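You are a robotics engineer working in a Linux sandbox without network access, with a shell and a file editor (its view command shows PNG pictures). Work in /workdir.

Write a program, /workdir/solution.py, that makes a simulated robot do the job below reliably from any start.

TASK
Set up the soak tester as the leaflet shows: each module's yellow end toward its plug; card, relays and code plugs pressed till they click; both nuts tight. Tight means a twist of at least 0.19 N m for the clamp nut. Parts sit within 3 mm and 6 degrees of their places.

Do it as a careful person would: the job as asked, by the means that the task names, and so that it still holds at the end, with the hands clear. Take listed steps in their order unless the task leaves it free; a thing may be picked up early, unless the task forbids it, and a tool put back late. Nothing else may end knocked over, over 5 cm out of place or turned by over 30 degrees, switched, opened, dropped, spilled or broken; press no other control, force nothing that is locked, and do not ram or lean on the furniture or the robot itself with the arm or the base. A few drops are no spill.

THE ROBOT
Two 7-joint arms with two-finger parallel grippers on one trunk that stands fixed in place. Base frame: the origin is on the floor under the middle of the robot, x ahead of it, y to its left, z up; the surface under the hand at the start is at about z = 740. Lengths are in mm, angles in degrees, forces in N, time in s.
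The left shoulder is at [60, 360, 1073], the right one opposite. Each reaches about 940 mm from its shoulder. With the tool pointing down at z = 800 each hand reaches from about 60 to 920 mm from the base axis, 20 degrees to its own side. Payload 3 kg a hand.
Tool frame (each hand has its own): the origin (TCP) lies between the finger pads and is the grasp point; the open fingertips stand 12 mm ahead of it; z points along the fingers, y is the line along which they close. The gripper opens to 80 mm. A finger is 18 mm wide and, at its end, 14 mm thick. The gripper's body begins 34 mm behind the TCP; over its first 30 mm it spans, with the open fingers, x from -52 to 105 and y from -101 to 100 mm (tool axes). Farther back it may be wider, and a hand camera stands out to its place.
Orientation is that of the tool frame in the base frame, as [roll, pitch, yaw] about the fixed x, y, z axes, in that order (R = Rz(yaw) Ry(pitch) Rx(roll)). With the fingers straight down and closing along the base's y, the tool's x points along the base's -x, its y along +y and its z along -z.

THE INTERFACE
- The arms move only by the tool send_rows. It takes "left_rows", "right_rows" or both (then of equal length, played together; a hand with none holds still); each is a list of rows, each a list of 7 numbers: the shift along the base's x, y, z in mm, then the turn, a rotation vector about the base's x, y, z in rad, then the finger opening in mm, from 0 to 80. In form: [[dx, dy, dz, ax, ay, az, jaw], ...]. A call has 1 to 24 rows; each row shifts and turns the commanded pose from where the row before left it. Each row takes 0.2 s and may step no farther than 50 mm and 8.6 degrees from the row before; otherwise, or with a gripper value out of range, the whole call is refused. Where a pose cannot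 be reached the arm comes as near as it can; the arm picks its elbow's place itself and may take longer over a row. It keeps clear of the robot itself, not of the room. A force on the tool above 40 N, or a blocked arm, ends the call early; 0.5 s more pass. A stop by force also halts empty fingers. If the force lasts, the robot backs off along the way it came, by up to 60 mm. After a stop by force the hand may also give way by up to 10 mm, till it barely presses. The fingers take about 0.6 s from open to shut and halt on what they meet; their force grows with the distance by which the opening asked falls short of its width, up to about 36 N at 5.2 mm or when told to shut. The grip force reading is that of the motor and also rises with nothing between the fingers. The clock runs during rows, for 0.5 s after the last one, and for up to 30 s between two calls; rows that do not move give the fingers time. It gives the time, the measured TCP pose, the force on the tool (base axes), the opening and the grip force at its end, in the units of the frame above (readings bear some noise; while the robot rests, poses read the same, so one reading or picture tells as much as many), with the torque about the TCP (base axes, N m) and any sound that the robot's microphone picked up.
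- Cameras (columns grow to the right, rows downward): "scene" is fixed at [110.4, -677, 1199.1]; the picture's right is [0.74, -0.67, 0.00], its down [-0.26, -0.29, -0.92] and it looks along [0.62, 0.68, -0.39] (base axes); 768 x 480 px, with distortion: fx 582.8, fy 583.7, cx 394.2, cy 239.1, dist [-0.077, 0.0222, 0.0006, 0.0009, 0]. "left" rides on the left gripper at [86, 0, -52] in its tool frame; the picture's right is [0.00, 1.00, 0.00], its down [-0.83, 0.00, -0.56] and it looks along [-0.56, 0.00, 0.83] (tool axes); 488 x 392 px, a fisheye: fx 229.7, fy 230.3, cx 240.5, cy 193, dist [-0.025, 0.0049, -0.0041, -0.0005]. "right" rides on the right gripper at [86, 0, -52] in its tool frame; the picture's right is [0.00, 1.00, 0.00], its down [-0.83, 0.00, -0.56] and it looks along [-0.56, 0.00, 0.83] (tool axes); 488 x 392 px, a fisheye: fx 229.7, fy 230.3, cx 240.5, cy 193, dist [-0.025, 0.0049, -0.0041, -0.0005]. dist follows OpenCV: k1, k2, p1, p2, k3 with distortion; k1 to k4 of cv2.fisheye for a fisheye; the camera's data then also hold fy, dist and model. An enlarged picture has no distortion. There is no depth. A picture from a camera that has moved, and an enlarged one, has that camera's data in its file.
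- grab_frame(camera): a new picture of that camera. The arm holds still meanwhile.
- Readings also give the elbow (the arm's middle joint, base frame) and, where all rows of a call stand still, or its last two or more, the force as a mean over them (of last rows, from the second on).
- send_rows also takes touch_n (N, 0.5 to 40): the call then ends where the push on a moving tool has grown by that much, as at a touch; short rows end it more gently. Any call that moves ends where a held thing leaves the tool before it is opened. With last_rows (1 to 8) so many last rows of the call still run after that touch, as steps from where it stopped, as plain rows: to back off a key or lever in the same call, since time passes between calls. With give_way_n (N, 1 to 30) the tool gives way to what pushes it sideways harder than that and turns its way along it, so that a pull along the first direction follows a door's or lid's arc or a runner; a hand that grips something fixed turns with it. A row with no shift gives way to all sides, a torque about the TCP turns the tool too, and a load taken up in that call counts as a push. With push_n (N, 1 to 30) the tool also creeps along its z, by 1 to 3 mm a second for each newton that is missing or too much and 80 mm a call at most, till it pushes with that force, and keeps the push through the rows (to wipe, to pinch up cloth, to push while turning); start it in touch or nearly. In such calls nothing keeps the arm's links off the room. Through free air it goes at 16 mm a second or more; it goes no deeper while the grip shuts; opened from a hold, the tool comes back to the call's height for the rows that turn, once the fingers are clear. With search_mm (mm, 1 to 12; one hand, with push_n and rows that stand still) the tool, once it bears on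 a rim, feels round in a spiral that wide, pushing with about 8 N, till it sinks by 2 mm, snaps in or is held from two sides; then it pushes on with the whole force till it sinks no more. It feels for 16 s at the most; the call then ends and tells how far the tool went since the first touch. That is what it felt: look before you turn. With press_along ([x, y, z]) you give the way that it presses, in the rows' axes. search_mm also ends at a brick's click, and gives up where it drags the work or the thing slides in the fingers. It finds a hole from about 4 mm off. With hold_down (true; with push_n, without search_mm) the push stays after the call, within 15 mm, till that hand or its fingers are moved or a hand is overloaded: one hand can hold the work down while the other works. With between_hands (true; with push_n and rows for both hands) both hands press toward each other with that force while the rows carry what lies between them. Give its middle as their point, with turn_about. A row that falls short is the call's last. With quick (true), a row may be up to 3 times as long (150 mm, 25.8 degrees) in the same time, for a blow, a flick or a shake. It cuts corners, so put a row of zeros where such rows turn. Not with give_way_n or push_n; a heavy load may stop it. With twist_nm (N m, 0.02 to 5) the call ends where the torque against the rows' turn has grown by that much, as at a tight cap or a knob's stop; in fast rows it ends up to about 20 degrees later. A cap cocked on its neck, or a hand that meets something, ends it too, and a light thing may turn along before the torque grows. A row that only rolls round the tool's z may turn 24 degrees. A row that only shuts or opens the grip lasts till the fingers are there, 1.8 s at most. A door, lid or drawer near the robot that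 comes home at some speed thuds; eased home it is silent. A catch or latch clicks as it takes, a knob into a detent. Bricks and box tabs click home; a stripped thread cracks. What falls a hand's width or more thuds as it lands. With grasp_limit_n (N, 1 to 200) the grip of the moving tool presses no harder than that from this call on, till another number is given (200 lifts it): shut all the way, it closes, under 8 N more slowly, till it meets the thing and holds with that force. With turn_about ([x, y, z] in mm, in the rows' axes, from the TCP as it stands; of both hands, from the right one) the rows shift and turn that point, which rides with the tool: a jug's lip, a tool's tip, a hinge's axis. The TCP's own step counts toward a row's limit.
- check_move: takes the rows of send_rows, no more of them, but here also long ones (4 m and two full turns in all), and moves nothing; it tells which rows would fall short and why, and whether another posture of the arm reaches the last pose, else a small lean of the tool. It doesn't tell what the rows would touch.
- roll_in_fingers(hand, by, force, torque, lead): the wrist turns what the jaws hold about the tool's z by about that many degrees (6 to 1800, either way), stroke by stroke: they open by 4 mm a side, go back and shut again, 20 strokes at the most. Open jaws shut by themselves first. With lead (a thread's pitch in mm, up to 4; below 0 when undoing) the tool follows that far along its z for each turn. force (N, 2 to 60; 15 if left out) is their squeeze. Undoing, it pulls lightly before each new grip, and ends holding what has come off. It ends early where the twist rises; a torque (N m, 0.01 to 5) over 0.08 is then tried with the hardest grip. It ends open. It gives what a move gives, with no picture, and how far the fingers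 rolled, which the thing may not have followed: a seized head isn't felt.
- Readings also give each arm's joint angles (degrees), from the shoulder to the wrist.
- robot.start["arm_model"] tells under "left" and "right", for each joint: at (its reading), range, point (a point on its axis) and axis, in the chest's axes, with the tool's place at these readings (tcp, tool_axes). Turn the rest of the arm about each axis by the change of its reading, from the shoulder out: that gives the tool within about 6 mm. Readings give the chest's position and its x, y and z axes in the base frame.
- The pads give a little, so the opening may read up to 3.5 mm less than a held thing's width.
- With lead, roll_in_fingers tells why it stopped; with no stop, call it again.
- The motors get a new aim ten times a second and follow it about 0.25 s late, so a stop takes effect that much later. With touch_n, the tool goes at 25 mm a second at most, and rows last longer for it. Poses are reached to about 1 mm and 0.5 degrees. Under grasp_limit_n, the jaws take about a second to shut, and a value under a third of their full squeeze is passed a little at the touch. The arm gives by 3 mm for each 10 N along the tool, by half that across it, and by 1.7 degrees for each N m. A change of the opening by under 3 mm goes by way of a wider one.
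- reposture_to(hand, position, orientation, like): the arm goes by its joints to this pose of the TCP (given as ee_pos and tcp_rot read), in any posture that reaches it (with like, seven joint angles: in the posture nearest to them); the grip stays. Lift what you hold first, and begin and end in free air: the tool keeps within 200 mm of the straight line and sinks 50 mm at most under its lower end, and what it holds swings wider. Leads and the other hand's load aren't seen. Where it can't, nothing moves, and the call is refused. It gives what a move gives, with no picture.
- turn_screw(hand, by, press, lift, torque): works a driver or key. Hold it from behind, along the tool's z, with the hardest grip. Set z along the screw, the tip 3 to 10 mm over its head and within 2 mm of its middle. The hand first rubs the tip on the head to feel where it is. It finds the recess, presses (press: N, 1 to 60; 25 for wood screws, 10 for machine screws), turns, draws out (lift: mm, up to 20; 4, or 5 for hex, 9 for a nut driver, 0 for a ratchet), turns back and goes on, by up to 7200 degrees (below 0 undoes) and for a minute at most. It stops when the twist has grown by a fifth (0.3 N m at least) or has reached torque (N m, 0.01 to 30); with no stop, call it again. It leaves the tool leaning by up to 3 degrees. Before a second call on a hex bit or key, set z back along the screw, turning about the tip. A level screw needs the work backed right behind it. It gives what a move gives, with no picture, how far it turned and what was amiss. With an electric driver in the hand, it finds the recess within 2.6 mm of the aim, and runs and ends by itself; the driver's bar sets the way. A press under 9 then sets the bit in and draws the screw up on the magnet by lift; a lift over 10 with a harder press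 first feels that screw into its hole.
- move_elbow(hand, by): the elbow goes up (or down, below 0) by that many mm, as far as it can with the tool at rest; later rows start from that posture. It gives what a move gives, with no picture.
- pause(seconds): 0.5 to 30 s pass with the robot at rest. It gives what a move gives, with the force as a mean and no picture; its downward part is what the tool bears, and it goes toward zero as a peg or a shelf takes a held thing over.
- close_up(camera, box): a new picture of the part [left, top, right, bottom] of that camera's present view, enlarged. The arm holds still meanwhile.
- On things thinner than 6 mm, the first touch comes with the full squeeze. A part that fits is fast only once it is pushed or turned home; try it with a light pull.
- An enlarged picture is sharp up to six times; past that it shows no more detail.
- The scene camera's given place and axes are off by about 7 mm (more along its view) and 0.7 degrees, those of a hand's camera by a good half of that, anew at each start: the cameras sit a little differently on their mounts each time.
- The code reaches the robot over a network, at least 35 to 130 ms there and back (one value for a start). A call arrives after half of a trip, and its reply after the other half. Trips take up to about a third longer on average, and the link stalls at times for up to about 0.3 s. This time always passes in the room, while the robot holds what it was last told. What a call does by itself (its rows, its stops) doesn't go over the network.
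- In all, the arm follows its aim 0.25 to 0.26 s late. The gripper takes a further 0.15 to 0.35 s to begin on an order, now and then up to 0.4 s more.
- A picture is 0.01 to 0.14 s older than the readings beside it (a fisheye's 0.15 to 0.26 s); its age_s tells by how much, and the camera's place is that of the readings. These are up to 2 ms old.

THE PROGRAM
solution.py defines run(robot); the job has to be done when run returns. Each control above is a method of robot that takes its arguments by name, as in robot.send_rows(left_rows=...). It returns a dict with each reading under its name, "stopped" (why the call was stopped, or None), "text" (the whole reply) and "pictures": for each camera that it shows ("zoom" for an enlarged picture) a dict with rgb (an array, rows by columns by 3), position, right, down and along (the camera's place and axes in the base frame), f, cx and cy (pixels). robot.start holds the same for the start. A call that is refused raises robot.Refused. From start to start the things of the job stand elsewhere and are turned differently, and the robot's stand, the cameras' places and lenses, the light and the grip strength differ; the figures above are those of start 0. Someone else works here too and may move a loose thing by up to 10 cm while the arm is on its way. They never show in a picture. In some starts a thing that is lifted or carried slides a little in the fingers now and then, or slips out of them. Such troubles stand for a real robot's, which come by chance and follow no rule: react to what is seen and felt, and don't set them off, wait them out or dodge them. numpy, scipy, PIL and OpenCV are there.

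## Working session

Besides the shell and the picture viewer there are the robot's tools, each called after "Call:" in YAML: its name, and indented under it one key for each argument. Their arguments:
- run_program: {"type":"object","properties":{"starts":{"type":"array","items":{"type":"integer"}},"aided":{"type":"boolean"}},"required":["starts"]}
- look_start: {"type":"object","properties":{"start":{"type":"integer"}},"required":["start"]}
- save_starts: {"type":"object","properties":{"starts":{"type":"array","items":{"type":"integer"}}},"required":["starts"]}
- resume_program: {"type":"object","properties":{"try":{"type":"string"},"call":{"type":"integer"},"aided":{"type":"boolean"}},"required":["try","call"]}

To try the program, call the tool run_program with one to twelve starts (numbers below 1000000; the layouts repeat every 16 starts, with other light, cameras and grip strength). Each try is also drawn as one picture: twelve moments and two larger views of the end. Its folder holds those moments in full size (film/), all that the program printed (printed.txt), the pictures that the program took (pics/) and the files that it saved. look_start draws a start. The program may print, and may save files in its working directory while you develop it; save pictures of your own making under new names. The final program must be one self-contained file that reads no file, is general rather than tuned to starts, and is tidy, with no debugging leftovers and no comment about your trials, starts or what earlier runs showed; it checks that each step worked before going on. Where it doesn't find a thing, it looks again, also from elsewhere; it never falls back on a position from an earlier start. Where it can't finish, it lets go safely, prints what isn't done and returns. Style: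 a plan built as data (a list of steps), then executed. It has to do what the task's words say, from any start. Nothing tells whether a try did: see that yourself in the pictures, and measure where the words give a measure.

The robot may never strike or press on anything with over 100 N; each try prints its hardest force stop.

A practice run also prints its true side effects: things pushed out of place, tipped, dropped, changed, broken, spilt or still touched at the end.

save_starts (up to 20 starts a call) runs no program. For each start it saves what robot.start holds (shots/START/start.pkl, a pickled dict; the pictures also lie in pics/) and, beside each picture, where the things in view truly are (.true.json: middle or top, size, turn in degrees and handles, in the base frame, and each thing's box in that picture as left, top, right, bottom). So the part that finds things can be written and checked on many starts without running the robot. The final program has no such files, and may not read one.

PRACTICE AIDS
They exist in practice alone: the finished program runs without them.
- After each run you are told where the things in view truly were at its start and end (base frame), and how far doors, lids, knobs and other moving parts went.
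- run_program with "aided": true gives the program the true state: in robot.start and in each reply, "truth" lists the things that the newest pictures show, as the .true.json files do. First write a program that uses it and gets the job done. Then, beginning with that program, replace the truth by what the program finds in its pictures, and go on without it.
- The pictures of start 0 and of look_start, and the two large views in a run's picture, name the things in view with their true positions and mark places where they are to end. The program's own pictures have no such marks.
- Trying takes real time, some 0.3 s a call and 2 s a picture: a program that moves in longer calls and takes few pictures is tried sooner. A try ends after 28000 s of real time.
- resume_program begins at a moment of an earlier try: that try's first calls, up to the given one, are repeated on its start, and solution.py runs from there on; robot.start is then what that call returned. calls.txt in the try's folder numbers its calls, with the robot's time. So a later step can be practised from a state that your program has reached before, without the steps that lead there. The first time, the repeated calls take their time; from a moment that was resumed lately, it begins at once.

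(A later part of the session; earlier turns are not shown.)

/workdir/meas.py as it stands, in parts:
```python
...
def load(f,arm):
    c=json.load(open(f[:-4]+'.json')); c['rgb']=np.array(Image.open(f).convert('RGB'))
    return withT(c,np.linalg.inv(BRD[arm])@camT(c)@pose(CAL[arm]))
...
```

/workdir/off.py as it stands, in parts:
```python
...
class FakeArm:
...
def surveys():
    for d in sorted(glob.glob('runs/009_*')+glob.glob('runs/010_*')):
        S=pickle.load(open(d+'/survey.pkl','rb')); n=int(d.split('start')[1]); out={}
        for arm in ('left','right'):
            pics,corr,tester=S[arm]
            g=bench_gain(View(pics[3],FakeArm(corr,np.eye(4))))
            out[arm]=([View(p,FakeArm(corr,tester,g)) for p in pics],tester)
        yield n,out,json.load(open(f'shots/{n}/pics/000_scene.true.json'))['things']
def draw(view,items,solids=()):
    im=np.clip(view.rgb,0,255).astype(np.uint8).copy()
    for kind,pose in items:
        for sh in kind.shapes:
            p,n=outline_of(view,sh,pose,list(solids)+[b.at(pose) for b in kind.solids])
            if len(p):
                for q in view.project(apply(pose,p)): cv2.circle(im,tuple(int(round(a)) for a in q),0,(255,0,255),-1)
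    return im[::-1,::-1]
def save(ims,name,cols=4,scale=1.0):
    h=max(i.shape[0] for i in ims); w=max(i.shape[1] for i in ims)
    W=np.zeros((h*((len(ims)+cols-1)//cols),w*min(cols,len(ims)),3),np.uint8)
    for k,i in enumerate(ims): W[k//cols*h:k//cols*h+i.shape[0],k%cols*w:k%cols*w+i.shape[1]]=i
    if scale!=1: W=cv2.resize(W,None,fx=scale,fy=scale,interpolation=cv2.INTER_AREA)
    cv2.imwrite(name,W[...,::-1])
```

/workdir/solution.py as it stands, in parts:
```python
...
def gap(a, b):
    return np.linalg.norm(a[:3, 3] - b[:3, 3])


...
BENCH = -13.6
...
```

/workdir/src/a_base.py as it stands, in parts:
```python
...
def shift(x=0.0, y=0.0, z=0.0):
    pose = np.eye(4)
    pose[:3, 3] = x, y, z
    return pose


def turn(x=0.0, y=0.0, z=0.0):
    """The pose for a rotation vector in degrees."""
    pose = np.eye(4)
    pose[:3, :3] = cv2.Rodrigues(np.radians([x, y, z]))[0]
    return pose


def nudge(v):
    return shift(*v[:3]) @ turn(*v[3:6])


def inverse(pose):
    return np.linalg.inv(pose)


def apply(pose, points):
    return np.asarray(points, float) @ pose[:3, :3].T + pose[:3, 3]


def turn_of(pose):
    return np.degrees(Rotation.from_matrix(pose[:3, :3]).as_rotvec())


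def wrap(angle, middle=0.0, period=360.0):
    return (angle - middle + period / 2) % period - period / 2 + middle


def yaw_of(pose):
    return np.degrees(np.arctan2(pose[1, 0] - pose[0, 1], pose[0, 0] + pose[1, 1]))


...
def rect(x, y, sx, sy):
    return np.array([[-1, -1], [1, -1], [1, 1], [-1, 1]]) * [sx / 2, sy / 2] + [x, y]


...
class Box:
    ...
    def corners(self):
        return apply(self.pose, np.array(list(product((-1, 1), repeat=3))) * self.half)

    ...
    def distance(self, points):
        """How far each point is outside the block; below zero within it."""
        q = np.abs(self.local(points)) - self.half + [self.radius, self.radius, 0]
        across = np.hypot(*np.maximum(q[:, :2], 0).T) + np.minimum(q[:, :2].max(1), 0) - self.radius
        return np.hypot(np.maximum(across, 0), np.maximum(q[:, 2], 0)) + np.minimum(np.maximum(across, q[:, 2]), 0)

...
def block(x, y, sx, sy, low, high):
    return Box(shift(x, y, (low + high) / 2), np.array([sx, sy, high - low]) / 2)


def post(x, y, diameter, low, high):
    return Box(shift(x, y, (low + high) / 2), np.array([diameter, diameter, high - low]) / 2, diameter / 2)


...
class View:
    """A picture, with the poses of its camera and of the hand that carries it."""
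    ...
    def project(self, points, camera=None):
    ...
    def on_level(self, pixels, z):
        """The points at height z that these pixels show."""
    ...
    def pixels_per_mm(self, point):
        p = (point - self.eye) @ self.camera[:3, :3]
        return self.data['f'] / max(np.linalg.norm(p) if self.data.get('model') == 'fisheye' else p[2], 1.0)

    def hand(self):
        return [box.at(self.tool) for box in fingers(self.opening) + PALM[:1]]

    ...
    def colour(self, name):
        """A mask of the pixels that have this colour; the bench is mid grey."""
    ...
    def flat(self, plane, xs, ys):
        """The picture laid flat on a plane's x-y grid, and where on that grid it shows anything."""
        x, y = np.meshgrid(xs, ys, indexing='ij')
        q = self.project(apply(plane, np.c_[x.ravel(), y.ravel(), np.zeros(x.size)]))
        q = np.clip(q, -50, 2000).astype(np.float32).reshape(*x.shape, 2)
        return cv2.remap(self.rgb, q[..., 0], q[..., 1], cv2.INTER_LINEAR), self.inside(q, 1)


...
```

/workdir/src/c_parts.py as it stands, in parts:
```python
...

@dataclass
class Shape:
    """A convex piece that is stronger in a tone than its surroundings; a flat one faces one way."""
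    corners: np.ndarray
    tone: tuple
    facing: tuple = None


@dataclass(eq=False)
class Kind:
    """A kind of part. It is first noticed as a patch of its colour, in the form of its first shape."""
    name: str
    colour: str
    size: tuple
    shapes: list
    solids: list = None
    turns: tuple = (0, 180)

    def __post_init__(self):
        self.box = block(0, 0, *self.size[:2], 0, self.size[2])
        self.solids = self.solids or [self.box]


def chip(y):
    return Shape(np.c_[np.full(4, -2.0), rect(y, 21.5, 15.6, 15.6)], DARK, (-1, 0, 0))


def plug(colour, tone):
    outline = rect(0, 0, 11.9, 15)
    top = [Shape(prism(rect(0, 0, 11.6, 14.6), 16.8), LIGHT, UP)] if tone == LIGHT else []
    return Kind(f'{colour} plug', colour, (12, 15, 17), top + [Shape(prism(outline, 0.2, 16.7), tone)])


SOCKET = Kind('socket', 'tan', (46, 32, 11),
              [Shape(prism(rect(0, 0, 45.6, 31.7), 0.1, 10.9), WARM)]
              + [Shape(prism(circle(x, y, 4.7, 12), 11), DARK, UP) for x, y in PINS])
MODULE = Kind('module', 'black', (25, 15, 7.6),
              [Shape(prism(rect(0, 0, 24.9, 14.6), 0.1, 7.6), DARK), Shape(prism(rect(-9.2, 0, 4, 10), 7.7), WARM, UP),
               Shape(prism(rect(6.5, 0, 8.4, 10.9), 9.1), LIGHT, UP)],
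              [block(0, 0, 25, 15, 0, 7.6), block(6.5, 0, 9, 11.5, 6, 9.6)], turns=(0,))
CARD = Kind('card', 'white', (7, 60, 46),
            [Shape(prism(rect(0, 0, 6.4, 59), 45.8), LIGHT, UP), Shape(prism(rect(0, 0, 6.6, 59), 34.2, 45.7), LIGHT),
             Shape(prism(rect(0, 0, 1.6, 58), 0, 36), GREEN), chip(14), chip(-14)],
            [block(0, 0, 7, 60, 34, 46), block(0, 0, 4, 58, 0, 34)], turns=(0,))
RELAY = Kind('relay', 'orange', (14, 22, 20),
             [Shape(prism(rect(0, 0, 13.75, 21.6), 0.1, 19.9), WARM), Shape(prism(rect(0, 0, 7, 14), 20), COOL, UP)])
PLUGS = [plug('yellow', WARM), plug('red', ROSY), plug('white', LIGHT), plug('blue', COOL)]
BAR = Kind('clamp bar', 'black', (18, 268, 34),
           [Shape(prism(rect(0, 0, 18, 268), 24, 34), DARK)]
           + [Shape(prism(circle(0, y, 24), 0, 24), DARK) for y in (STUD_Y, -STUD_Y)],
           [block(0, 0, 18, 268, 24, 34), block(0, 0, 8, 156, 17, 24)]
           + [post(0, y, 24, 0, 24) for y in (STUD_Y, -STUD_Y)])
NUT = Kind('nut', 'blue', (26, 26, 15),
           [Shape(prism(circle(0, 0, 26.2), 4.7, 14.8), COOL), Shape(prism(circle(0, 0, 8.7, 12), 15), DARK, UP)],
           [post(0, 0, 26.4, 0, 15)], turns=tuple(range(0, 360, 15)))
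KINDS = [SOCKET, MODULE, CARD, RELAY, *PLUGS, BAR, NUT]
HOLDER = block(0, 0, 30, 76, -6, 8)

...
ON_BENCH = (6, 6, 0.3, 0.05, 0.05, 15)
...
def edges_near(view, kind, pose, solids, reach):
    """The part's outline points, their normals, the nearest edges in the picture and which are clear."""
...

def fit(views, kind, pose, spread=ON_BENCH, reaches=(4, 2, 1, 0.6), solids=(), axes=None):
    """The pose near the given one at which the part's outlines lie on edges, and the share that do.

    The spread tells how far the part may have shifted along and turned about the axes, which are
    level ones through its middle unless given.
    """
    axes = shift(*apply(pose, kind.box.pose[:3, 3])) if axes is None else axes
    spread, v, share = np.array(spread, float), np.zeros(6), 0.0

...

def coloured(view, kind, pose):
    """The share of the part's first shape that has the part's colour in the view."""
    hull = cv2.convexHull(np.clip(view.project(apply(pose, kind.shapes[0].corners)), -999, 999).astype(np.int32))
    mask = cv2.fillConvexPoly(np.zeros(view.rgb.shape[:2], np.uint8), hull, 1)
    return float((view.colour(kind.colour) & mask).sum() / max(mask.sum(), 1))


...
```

View /workdir/pics/a.png

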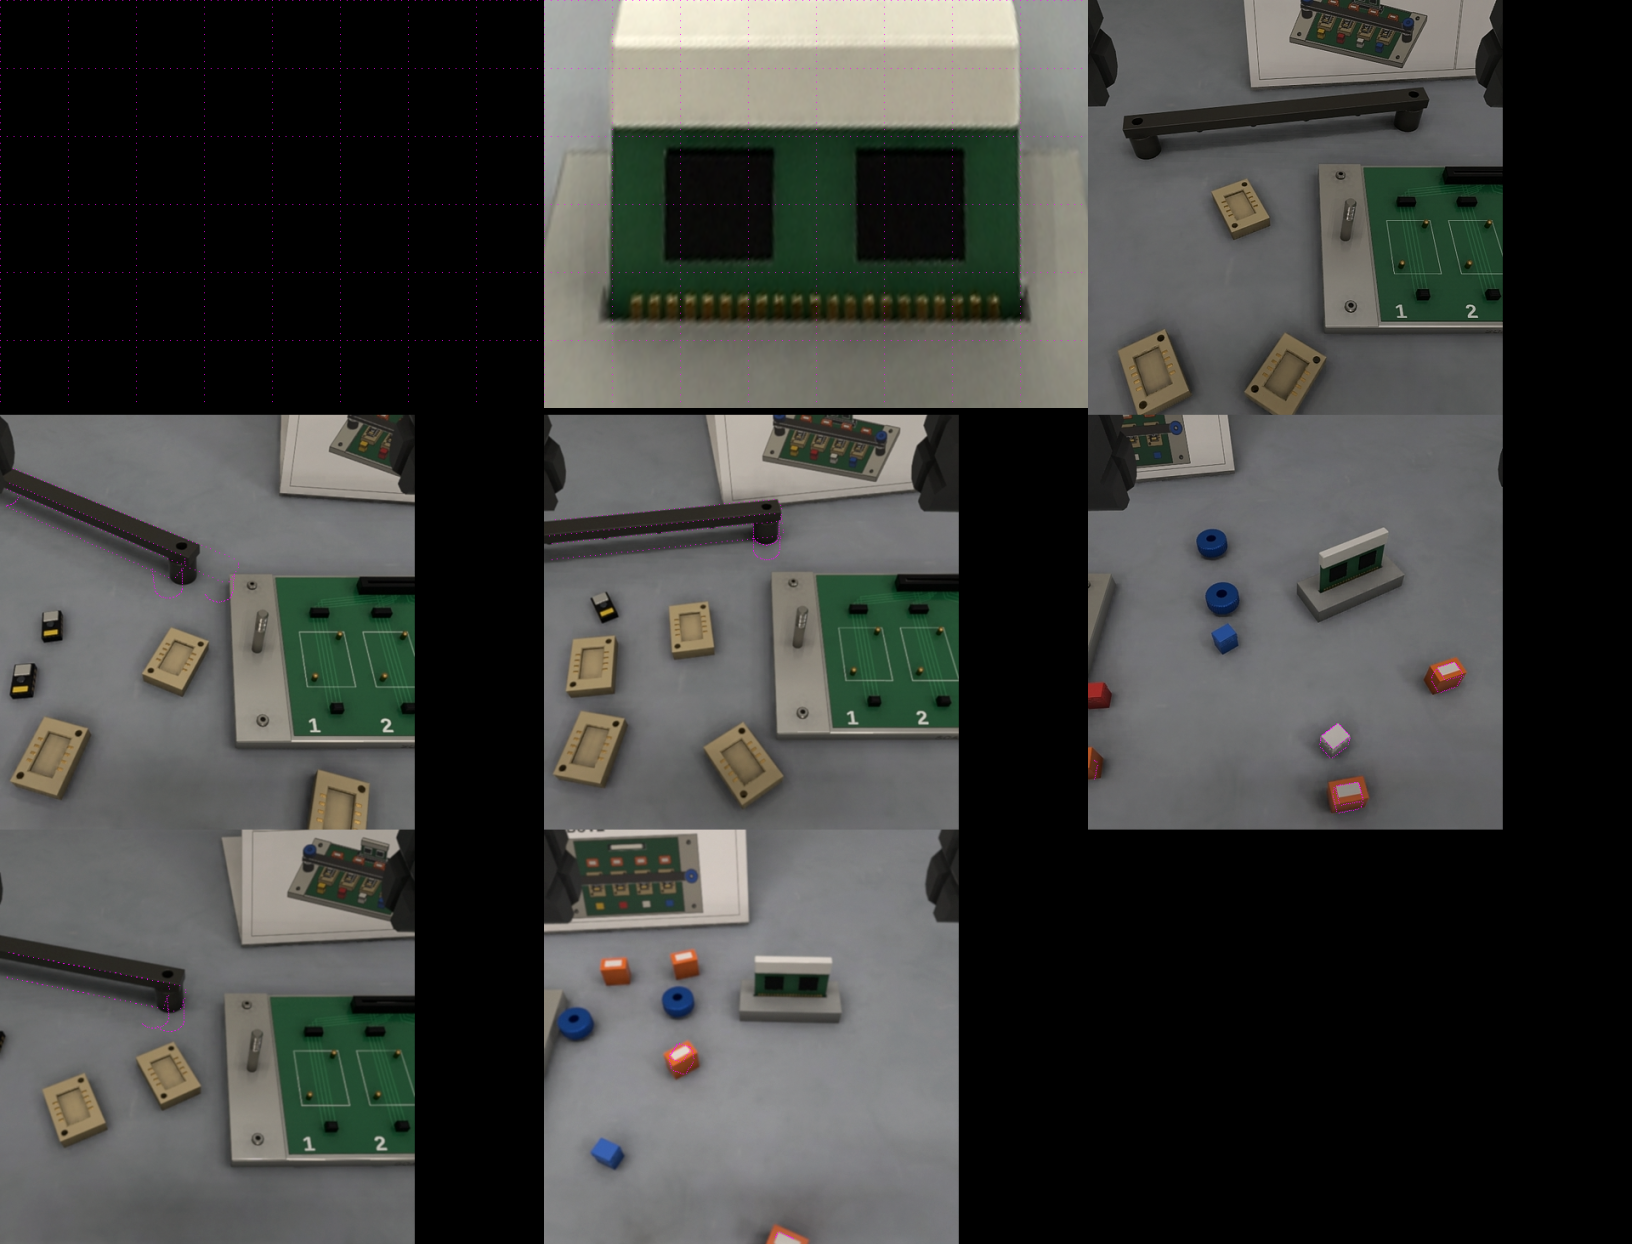

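```bash
cd /workdir && cat >> off.py <<'EOF'
from PIL import Image
CAL0={'right':np.array([-0.13,-2.17,1.51,-0.11,0.05,-0.47]),'left':np.array([0.74,2.38,6.02,-0.07,-0.21,-0.08])}
BRD0={'right':nudge(np.array([779.67,-50.77,754.11,0,0,0.1])),'left':nudge(np.array([780.18,-50.61,753.39,0,0,-0.05]))}
def load4(k,arm):
    f=f'runs/004_start0/pics/{k:03d}_zoom'; c=json.load(open(f+'.json')); c['rgb']=np.array(Image.open(f+'.png').convert('RGB'))
    return View(c,FakeArm(nudge(CAL0[arm]),BRD0[arm],np.ones(3)*1.05))
EOF
cat > t.py <<'EOF'
from off import *
vs=[load4(37,'right'),load4(41,'right')]
K=Kind('c','white',(7,60,46),CARD.shapes[:2],CARD.solids)
p,s=fit(vs,K,inverse(BRD0['right'])@shift(903,-392,746)@turn(z=-21),(6,6,2,3,3,15)); print(p[:3,3],turn_of(p),s)
for y in (14,-14):
  for sz in (15.6,16):
    K=Kind('c','white',(7,60,46),[Shape(np.c_[np.full(4,-2.0),rect(y,20,sz,sz)],DARK,(-1,0,0))],[block(0,0,.1,.1,0,.1)])
    q,s=fit(vs,K,p,(2,2,2,.01,.01,.01),axes=p); print(y,(inverse(p)@q)[:3,3],s)
ims=[draw(v,[(CARD,p)],[HOLDER.at(p)]) for v in vs]
for v in vs:
    rgb,_=v.flat(p@shift(z=6),np.arange(-30,30,.125),np.arange(-45,45,.125)); im=np.clip(rgb*1.6,0,255).astype(np.uint8).copy()
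    for k in range(40,720,80): im[::8,k]=(255,0,255)
    for k in range(0,480,80): im[k,::8]=(255,0,255)
    ims.append(im[::-1,::-1])
save(ims,'pics/a.png',2,0.9)
EOF
python t.py
```

```text
[ 123.74 -342.89   -8.02] [ -0.57  -1.29 -20.7 ] 0.967391304347826
14 [0.23 0.11 1.38] 0.8666666666666667
14 [ 0.17 -0.14  1.21] 0.873015873015873
-14 [0.21 0.02 1.39] 0.864
-14 [ 0.19 -0.12  1.2 ] 0.859375
```

View /workdir/pics/a.png

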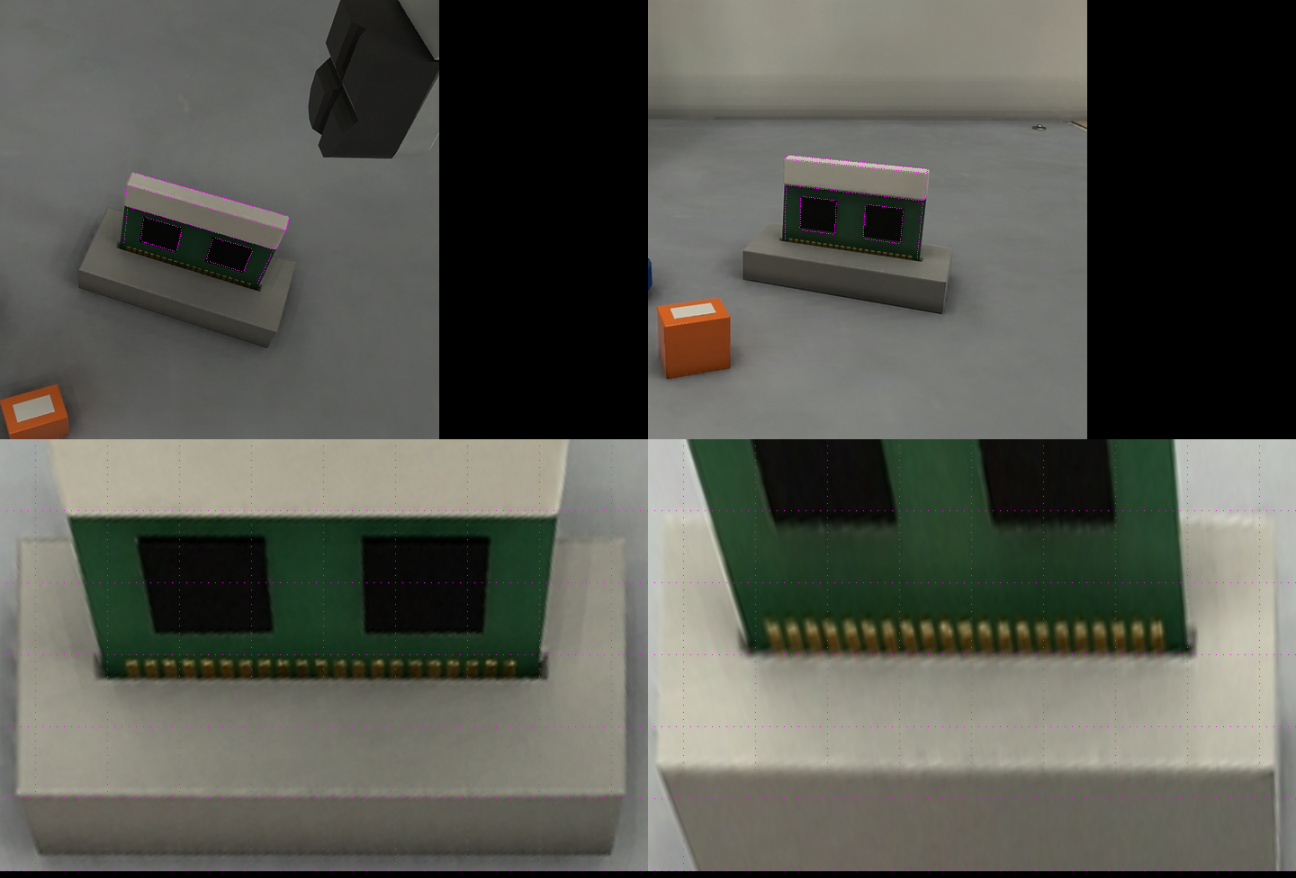

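```bash
cd /workdir && python - <<'EOF'
s=open('src/c_parts.py').read()
s=s.replace("rect(y, 21.5, 15.6, 15.6)","rect(y, 21.3, 15.8, 15.8)").replace("rect(0, 0, 1.6, 58), 0, 36)","rect(0, 0, 1.6, 59.6), 0, 36)").replace("block(0, 0, 30, 76, -6, 8)","block(0, 0, 36, 84, -6, 8)")
s=s.replace('''    """A kind of part. It is first noticed as a patch of its colour, in the form of its first shape."""''','''    """A kind of part. It is first noticed as a patch of its colour, which its first shapes make up."""''')
s=s.replace('''    turns: tuple = (0, 180)

    def __post_init__(self):
''','''    turns: tuple = (0, 180)
    patch_shapes: int = 1

    def __post_init__(self):
        self.patch = np.vstack([shape.corners for shape in self.shapes[:self.patch_shapes]])
''')
s=s.replace("+ [post(0, y, 24, 0, 24) for y in (STUD_Y, -STUD_Y)])","+ [post(0, y, 24, 0, 24) for y in (STUD_Y, -STUD_Y)], patch_shapes=3)")
s=s.replace("KINDS = [SOCKET, MODULE, CARD, RELAY, *PLUGS, BAR, NUT]","KINDS = [BAR, SOCKET, MODULE, CARD, RELAY, NUT, *PLUGS]")
a=s.index("def fit(views"); b=s.index("def coloured(")
s=s[:a]+'''@dataclass
class Fit:
    """A measured pose, with the share and the number of outline points that lie on edges there."""
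    pose: np.ndarray
    share: float = 0.0
    count: int = 0


def fit(views, kind, pose, spread=ON_BENCH, reaches=(4, 2, 1, 0.6), solids=(), axes=None):
    """Moves a part from the given pose until its outlines lie on the edges in the views.

    The spread tells how far the part may have shifted along and turned about the axes, which are
    level ones through its middle unless given.
    """
    axes = shift(*apply(pose, kind.box.pose[:3, 3])) if axes is None else axes
    spread, v = np.array(spread, float), np.zeros(6)

    def moved(change):
        return axes @ nudge(change) @ inverse(axes) @ pose

    def misses(change):
        at = moved(change)
        return np.concatenate([((view.project(apply(at, points)) - pixels) * normals).sum(1)
                               for view, points, normals, pixels, _ in found]) / scales

    for reach in reaches:
        found = [(view, edges_near(view, kind, moved(v), solids, reach)) for view in views]
        found = [(view, *edges) for view, edges in found if edges and len(edges[0]) >= 8]
        if not found:
            return Fit(pose)
        scales = np.concatenate([np.full(len(f[1]), f[0].pixels_per_mm(axes[:3, 3])) for f in found])
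        clear, noise = np.concatenate([f[4] for f in found]), np.hypot(0.08, 0.3 / scales)
        miss, step = misses(v), np.zeros(6)
        slope = np.stack([(misses(v + 0.01 * e) - miss) / 0.01 for e in np.eye(6)], 1)
        for tolerance in np.array([1.0, 0.6, 0.4, 0.25, 0.25]) * reach:
            weight = clear / (1 + ((miss + slope @ step) / np.maximum(tolerance, noise)) ** 2) ** 2
            weight *= 16 * len(found) / len(miss) / noise ** 2
            step = -np.linalg.solve(slope.T * weight @ slope + np.diag(spread ** -2),
                                    slope.T @ (weight * miss) + v / spread ** 2)
        v = v + step
    on_edge = clear & (np.abs(miss + slope @ step) < 0.3 + 0.6 / scales)
    return Fit(moved(v), float(on_edge.mean()), int(on_edge.sum()))


def coloured(view, kind, pose):
    """The share of the part's first shape that has the part's colour in the view."""
    hull = cv2.convexHull(np.clip(view.project(apply(pose, kind.shapes[0].corners)), -999, 999).astype(np.int32))
    mask = cv2.fillConvexPoly(np.zeros(view.rgb.shape[:2], np.uint8), hull, 1)
    return float((view.colour(kind.colour) & mask).sum() / max(mask.sum(), 1))


def hull_of(points):
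    """The convex hull of points in a plane, and its centre."""
    hull = cv2.convexHull(np.asarray(points[:, :2], np.float32))
    m = cv2.moments(hull)
    return hull, (np.array([m['m10'], m['m01']]) / m['m00'] if m['m00'] else hull.mean((0, 1)))


def on_bench(point):
    return -245 < point[0] < 210 and abs(point[1]) < 580


def guesses(view, kind, level):
    """Rough poses of parts of a kind that stand at this level, from the patches of its colour."""
    height = level + kind.patch[:, 2].mean()
    mask = view.colour(kind.colour)
    for box in view.hand()[:-1]:
        cv2.fillConvexPoly(mask, cv2.convexHull(np.clip(view.project(box.corners()), -9999, 9999).astype(np.int32)), 0)
    mask = cv2.morphologyEx(mask, cv2.MORPH_CLOSE, np.ones((3, 3), np.uint8))
    for contour in cv2.findContours(mask, cv2.RETR_EXTERNAL, cv2.CHAIN_APPROX_NONE)[0]:
        patch, middle = hull_of(view.on_level(contour[:, 0], height))
        _, sides, angle = cv2.minAreaRect(patch)
        if not (0.6 * max(kind.size[:2]) < max(sides) < np.linalg.norm(kind.size) + 35 and on_bench(middle)):
            continue
        best, most = None, 0.25 if kind.colour == 'white' else 0.5
        for yaw in range(0, 180, 15):
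            pose = shift(*middle, level) @ turn(z=angle + yaw)
            hull, centre = hull_of(view.on_level(view.project(apply(pose, kind.patch)), height))
            common = cv2.intersectConvexConvex(patch, (hull + middle - centre).astype(np.float32))[0]
            cover = common / (cv2.contourArea(patch) + cv2.contourArea(hull) - common + 1e-6)
            if cover > most:
                best, most = shift(*(middle - centre)) @ pose, cover
        if best is not None:
            yield best


def recognise(views, kind, level, solids=()):
    """The parts of a kind that the views show standing at this level, the clearest first."""
    found = []
    spread = (6, 6, 0.5, 3, 3, 15) if kind is CARD else ON_BENCH
    for view in views:
        for guess in guesses(view, kind, level):
            if any(f.share > 0.8 and gap(guess, f.pose) < 8 for f in found):
                continue
            flips = (0,) if len(kind.turns) > 1 else (0, 180)
            rough = [fit([view], kind, guess @ turn(z=flip), spread, (5, 3, 1.5), solids) for flip in flips]
            fine = fit(views, kind, max(rough, key=lambda f: f.count).pose, spread, (3, 1.5, 1), solids)
            middle = apply(fine.pose, [[0, 0, kind.size[2] / 2]])
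            if (fine.share > 0.55 and coloured(view, kind, fine.pose) > 0.3
                    and all(box.distance(middle)[0] > 1 for box in solids)):
                found.append(fine)
    best = []
    for f in sorted(found, key=lambda f: -f.share):
        if all(gap(f.pose, other.pose) > 0.8 * max(kind.size[:2]) for other in best):
            best.append(f)
    return best
'''
open('src/c_parts.py','w').write(s)
EOF
cat > t.py <<'EOF'
from off import *
NAMES={'test socket':SOCKET,'reference module':MODULE,'clamp bar':BAR,'logger card':CARD,'relay':RELAY}
ims=[]
for n,S,th in surveys():
    t0=time.time(); line=f'{n}:'; solids=TESTER[:1]
    for kind in KINDS:
        arm='left' if kind in (SOCKET,MODULE,BAR) else 'right'
        views,tester=S[arm]
        vs=views if kind is BAR else [v for v in views if v.data.get('model')!='fisheye']
        R=recognise(vs,kind,BENCH+(6 if kind is CARD else 0),solids)
        tr=[t for t in th if NAMES.get(t['name']) is kind]
        line+=f' {kind.name[:3]}'
        for f in R:
            s,p=f.share,f.pose
            solids=solids+[b.at(p) for b in kind.solids]+([HOLDER.at(p)] if kind is CARD else [])
            c=apply(tester@p,[0,0,kind.size[2]/2]); e=''
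            if tr:
                t=min(tr,key=lambda t:np.linalg.norm(c-t['centre'])); d=np.linalg.norm((c-t['centre'])[:2]); a=wrap(yaw_of(tester@p)-t['yaw']-90,0,360/len(kind.turns))
                if d>1.8 or abs(a)>2.5: e=f'({d:.1f},{a:.0f})'
            line+=f' {s*100:.0f}{e}'
    print(line, f'{time.time()-t0:.1f}s')
    v=S['left'][0][3]; rgb,_=v.flat(shift(z=BENCH),np.arange(100,400,2.),np.arange(-260,440,2.)); ims.append(np.clip(rgb,0,255).astype(np.uint8)[::-1,::-1])
save(ims,'pics/a.png',4)
EOF
python t.py
```

```text
0: cla 96 soc 100 100 100 100 mod 98 97 96 92 car 82 rel 100 100 100 100 nut 100 100 yel 100 red 100 whi 84 blu 98 4.3s
1: cla 91(1.8,0) soc 100 100 100 100 mod 91 86 85 85 car 80(3.3,-1) rel 100 100 100 100 nut 100 100 yel 100 red 100 whi 84 blu 100 3.4s
10: cla 94 soc 100 100 100 93 mod 95 92 91 90 car 80 rel 100 100 100 100 nut 100 100 yel 100 red 100 whi 92 blu 100 4.1s
12: cla 96 soc 100 100 100 100 mod 93 91 90 89 car 78(4.1,-1) rel 100 100 100 100 nut 100 100 yel 98 red 100 whi 100 87 blu 100 3.3s
15: cla 94 soc 100 100 100 100 mod 94 94 92 91 car 77(5.4,4) rel 100 100 99 98 nut 100 100 yel 97 red 92 whi 88 blu 97 3.6s
2: cla 96(1.8,0) soc 100 100 100 100 mod 94 91 91 89(1.8,-2) car 86(3.4,-3) rel 100 100 100 98 nut 100 100 yel 86 red 99 whi 69 blu 100 3.9s
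3: cla 95 soc 100 100 100 100 mod 97 94 93 92 car 82(4.4,-1) rel 100 100 100 100 nut 100 100 yel 100 red 100 whi 86 71 blu 100 4.1s
4: cla 95 soc 100 100 100 100 mod 95 94 91 88 car 83(4.8,-3) rel 100 99 90(1.2,-3) 80 nut 100 96 yel 88 red 98 whi 74 blu 95 4.3s
5: cla 95(2.3,-0) soc 100 100 100 100 mod 93 93 93 88 car 76 rel 100 100 100 100 nut 100 100 yel 99 red 100 whi 100 81 blu 100 4.1s
6: cla 89 soc 100 100 100 97 mod 92 91 91 90 car 80(2.7,1) rel 100 100 97 97 nut 100 100 yel 98 red 100 whi 85 blu 100 4.9s
7: cla 93(1.8,0) soc 100 100 100 100 mod 92 91 91 89 car 83(3.8,-2) rel 100 100 100 100 nut 100 98 yel 100 red 100 whi 79 blu 100 3.6s
9: cla 95 soc 100 100 100 100 mod 94 93 92 90 car rel 100 100 100 100 nut 100 100 yel 100 red 100 whi 81 blu 100 3.5s
```

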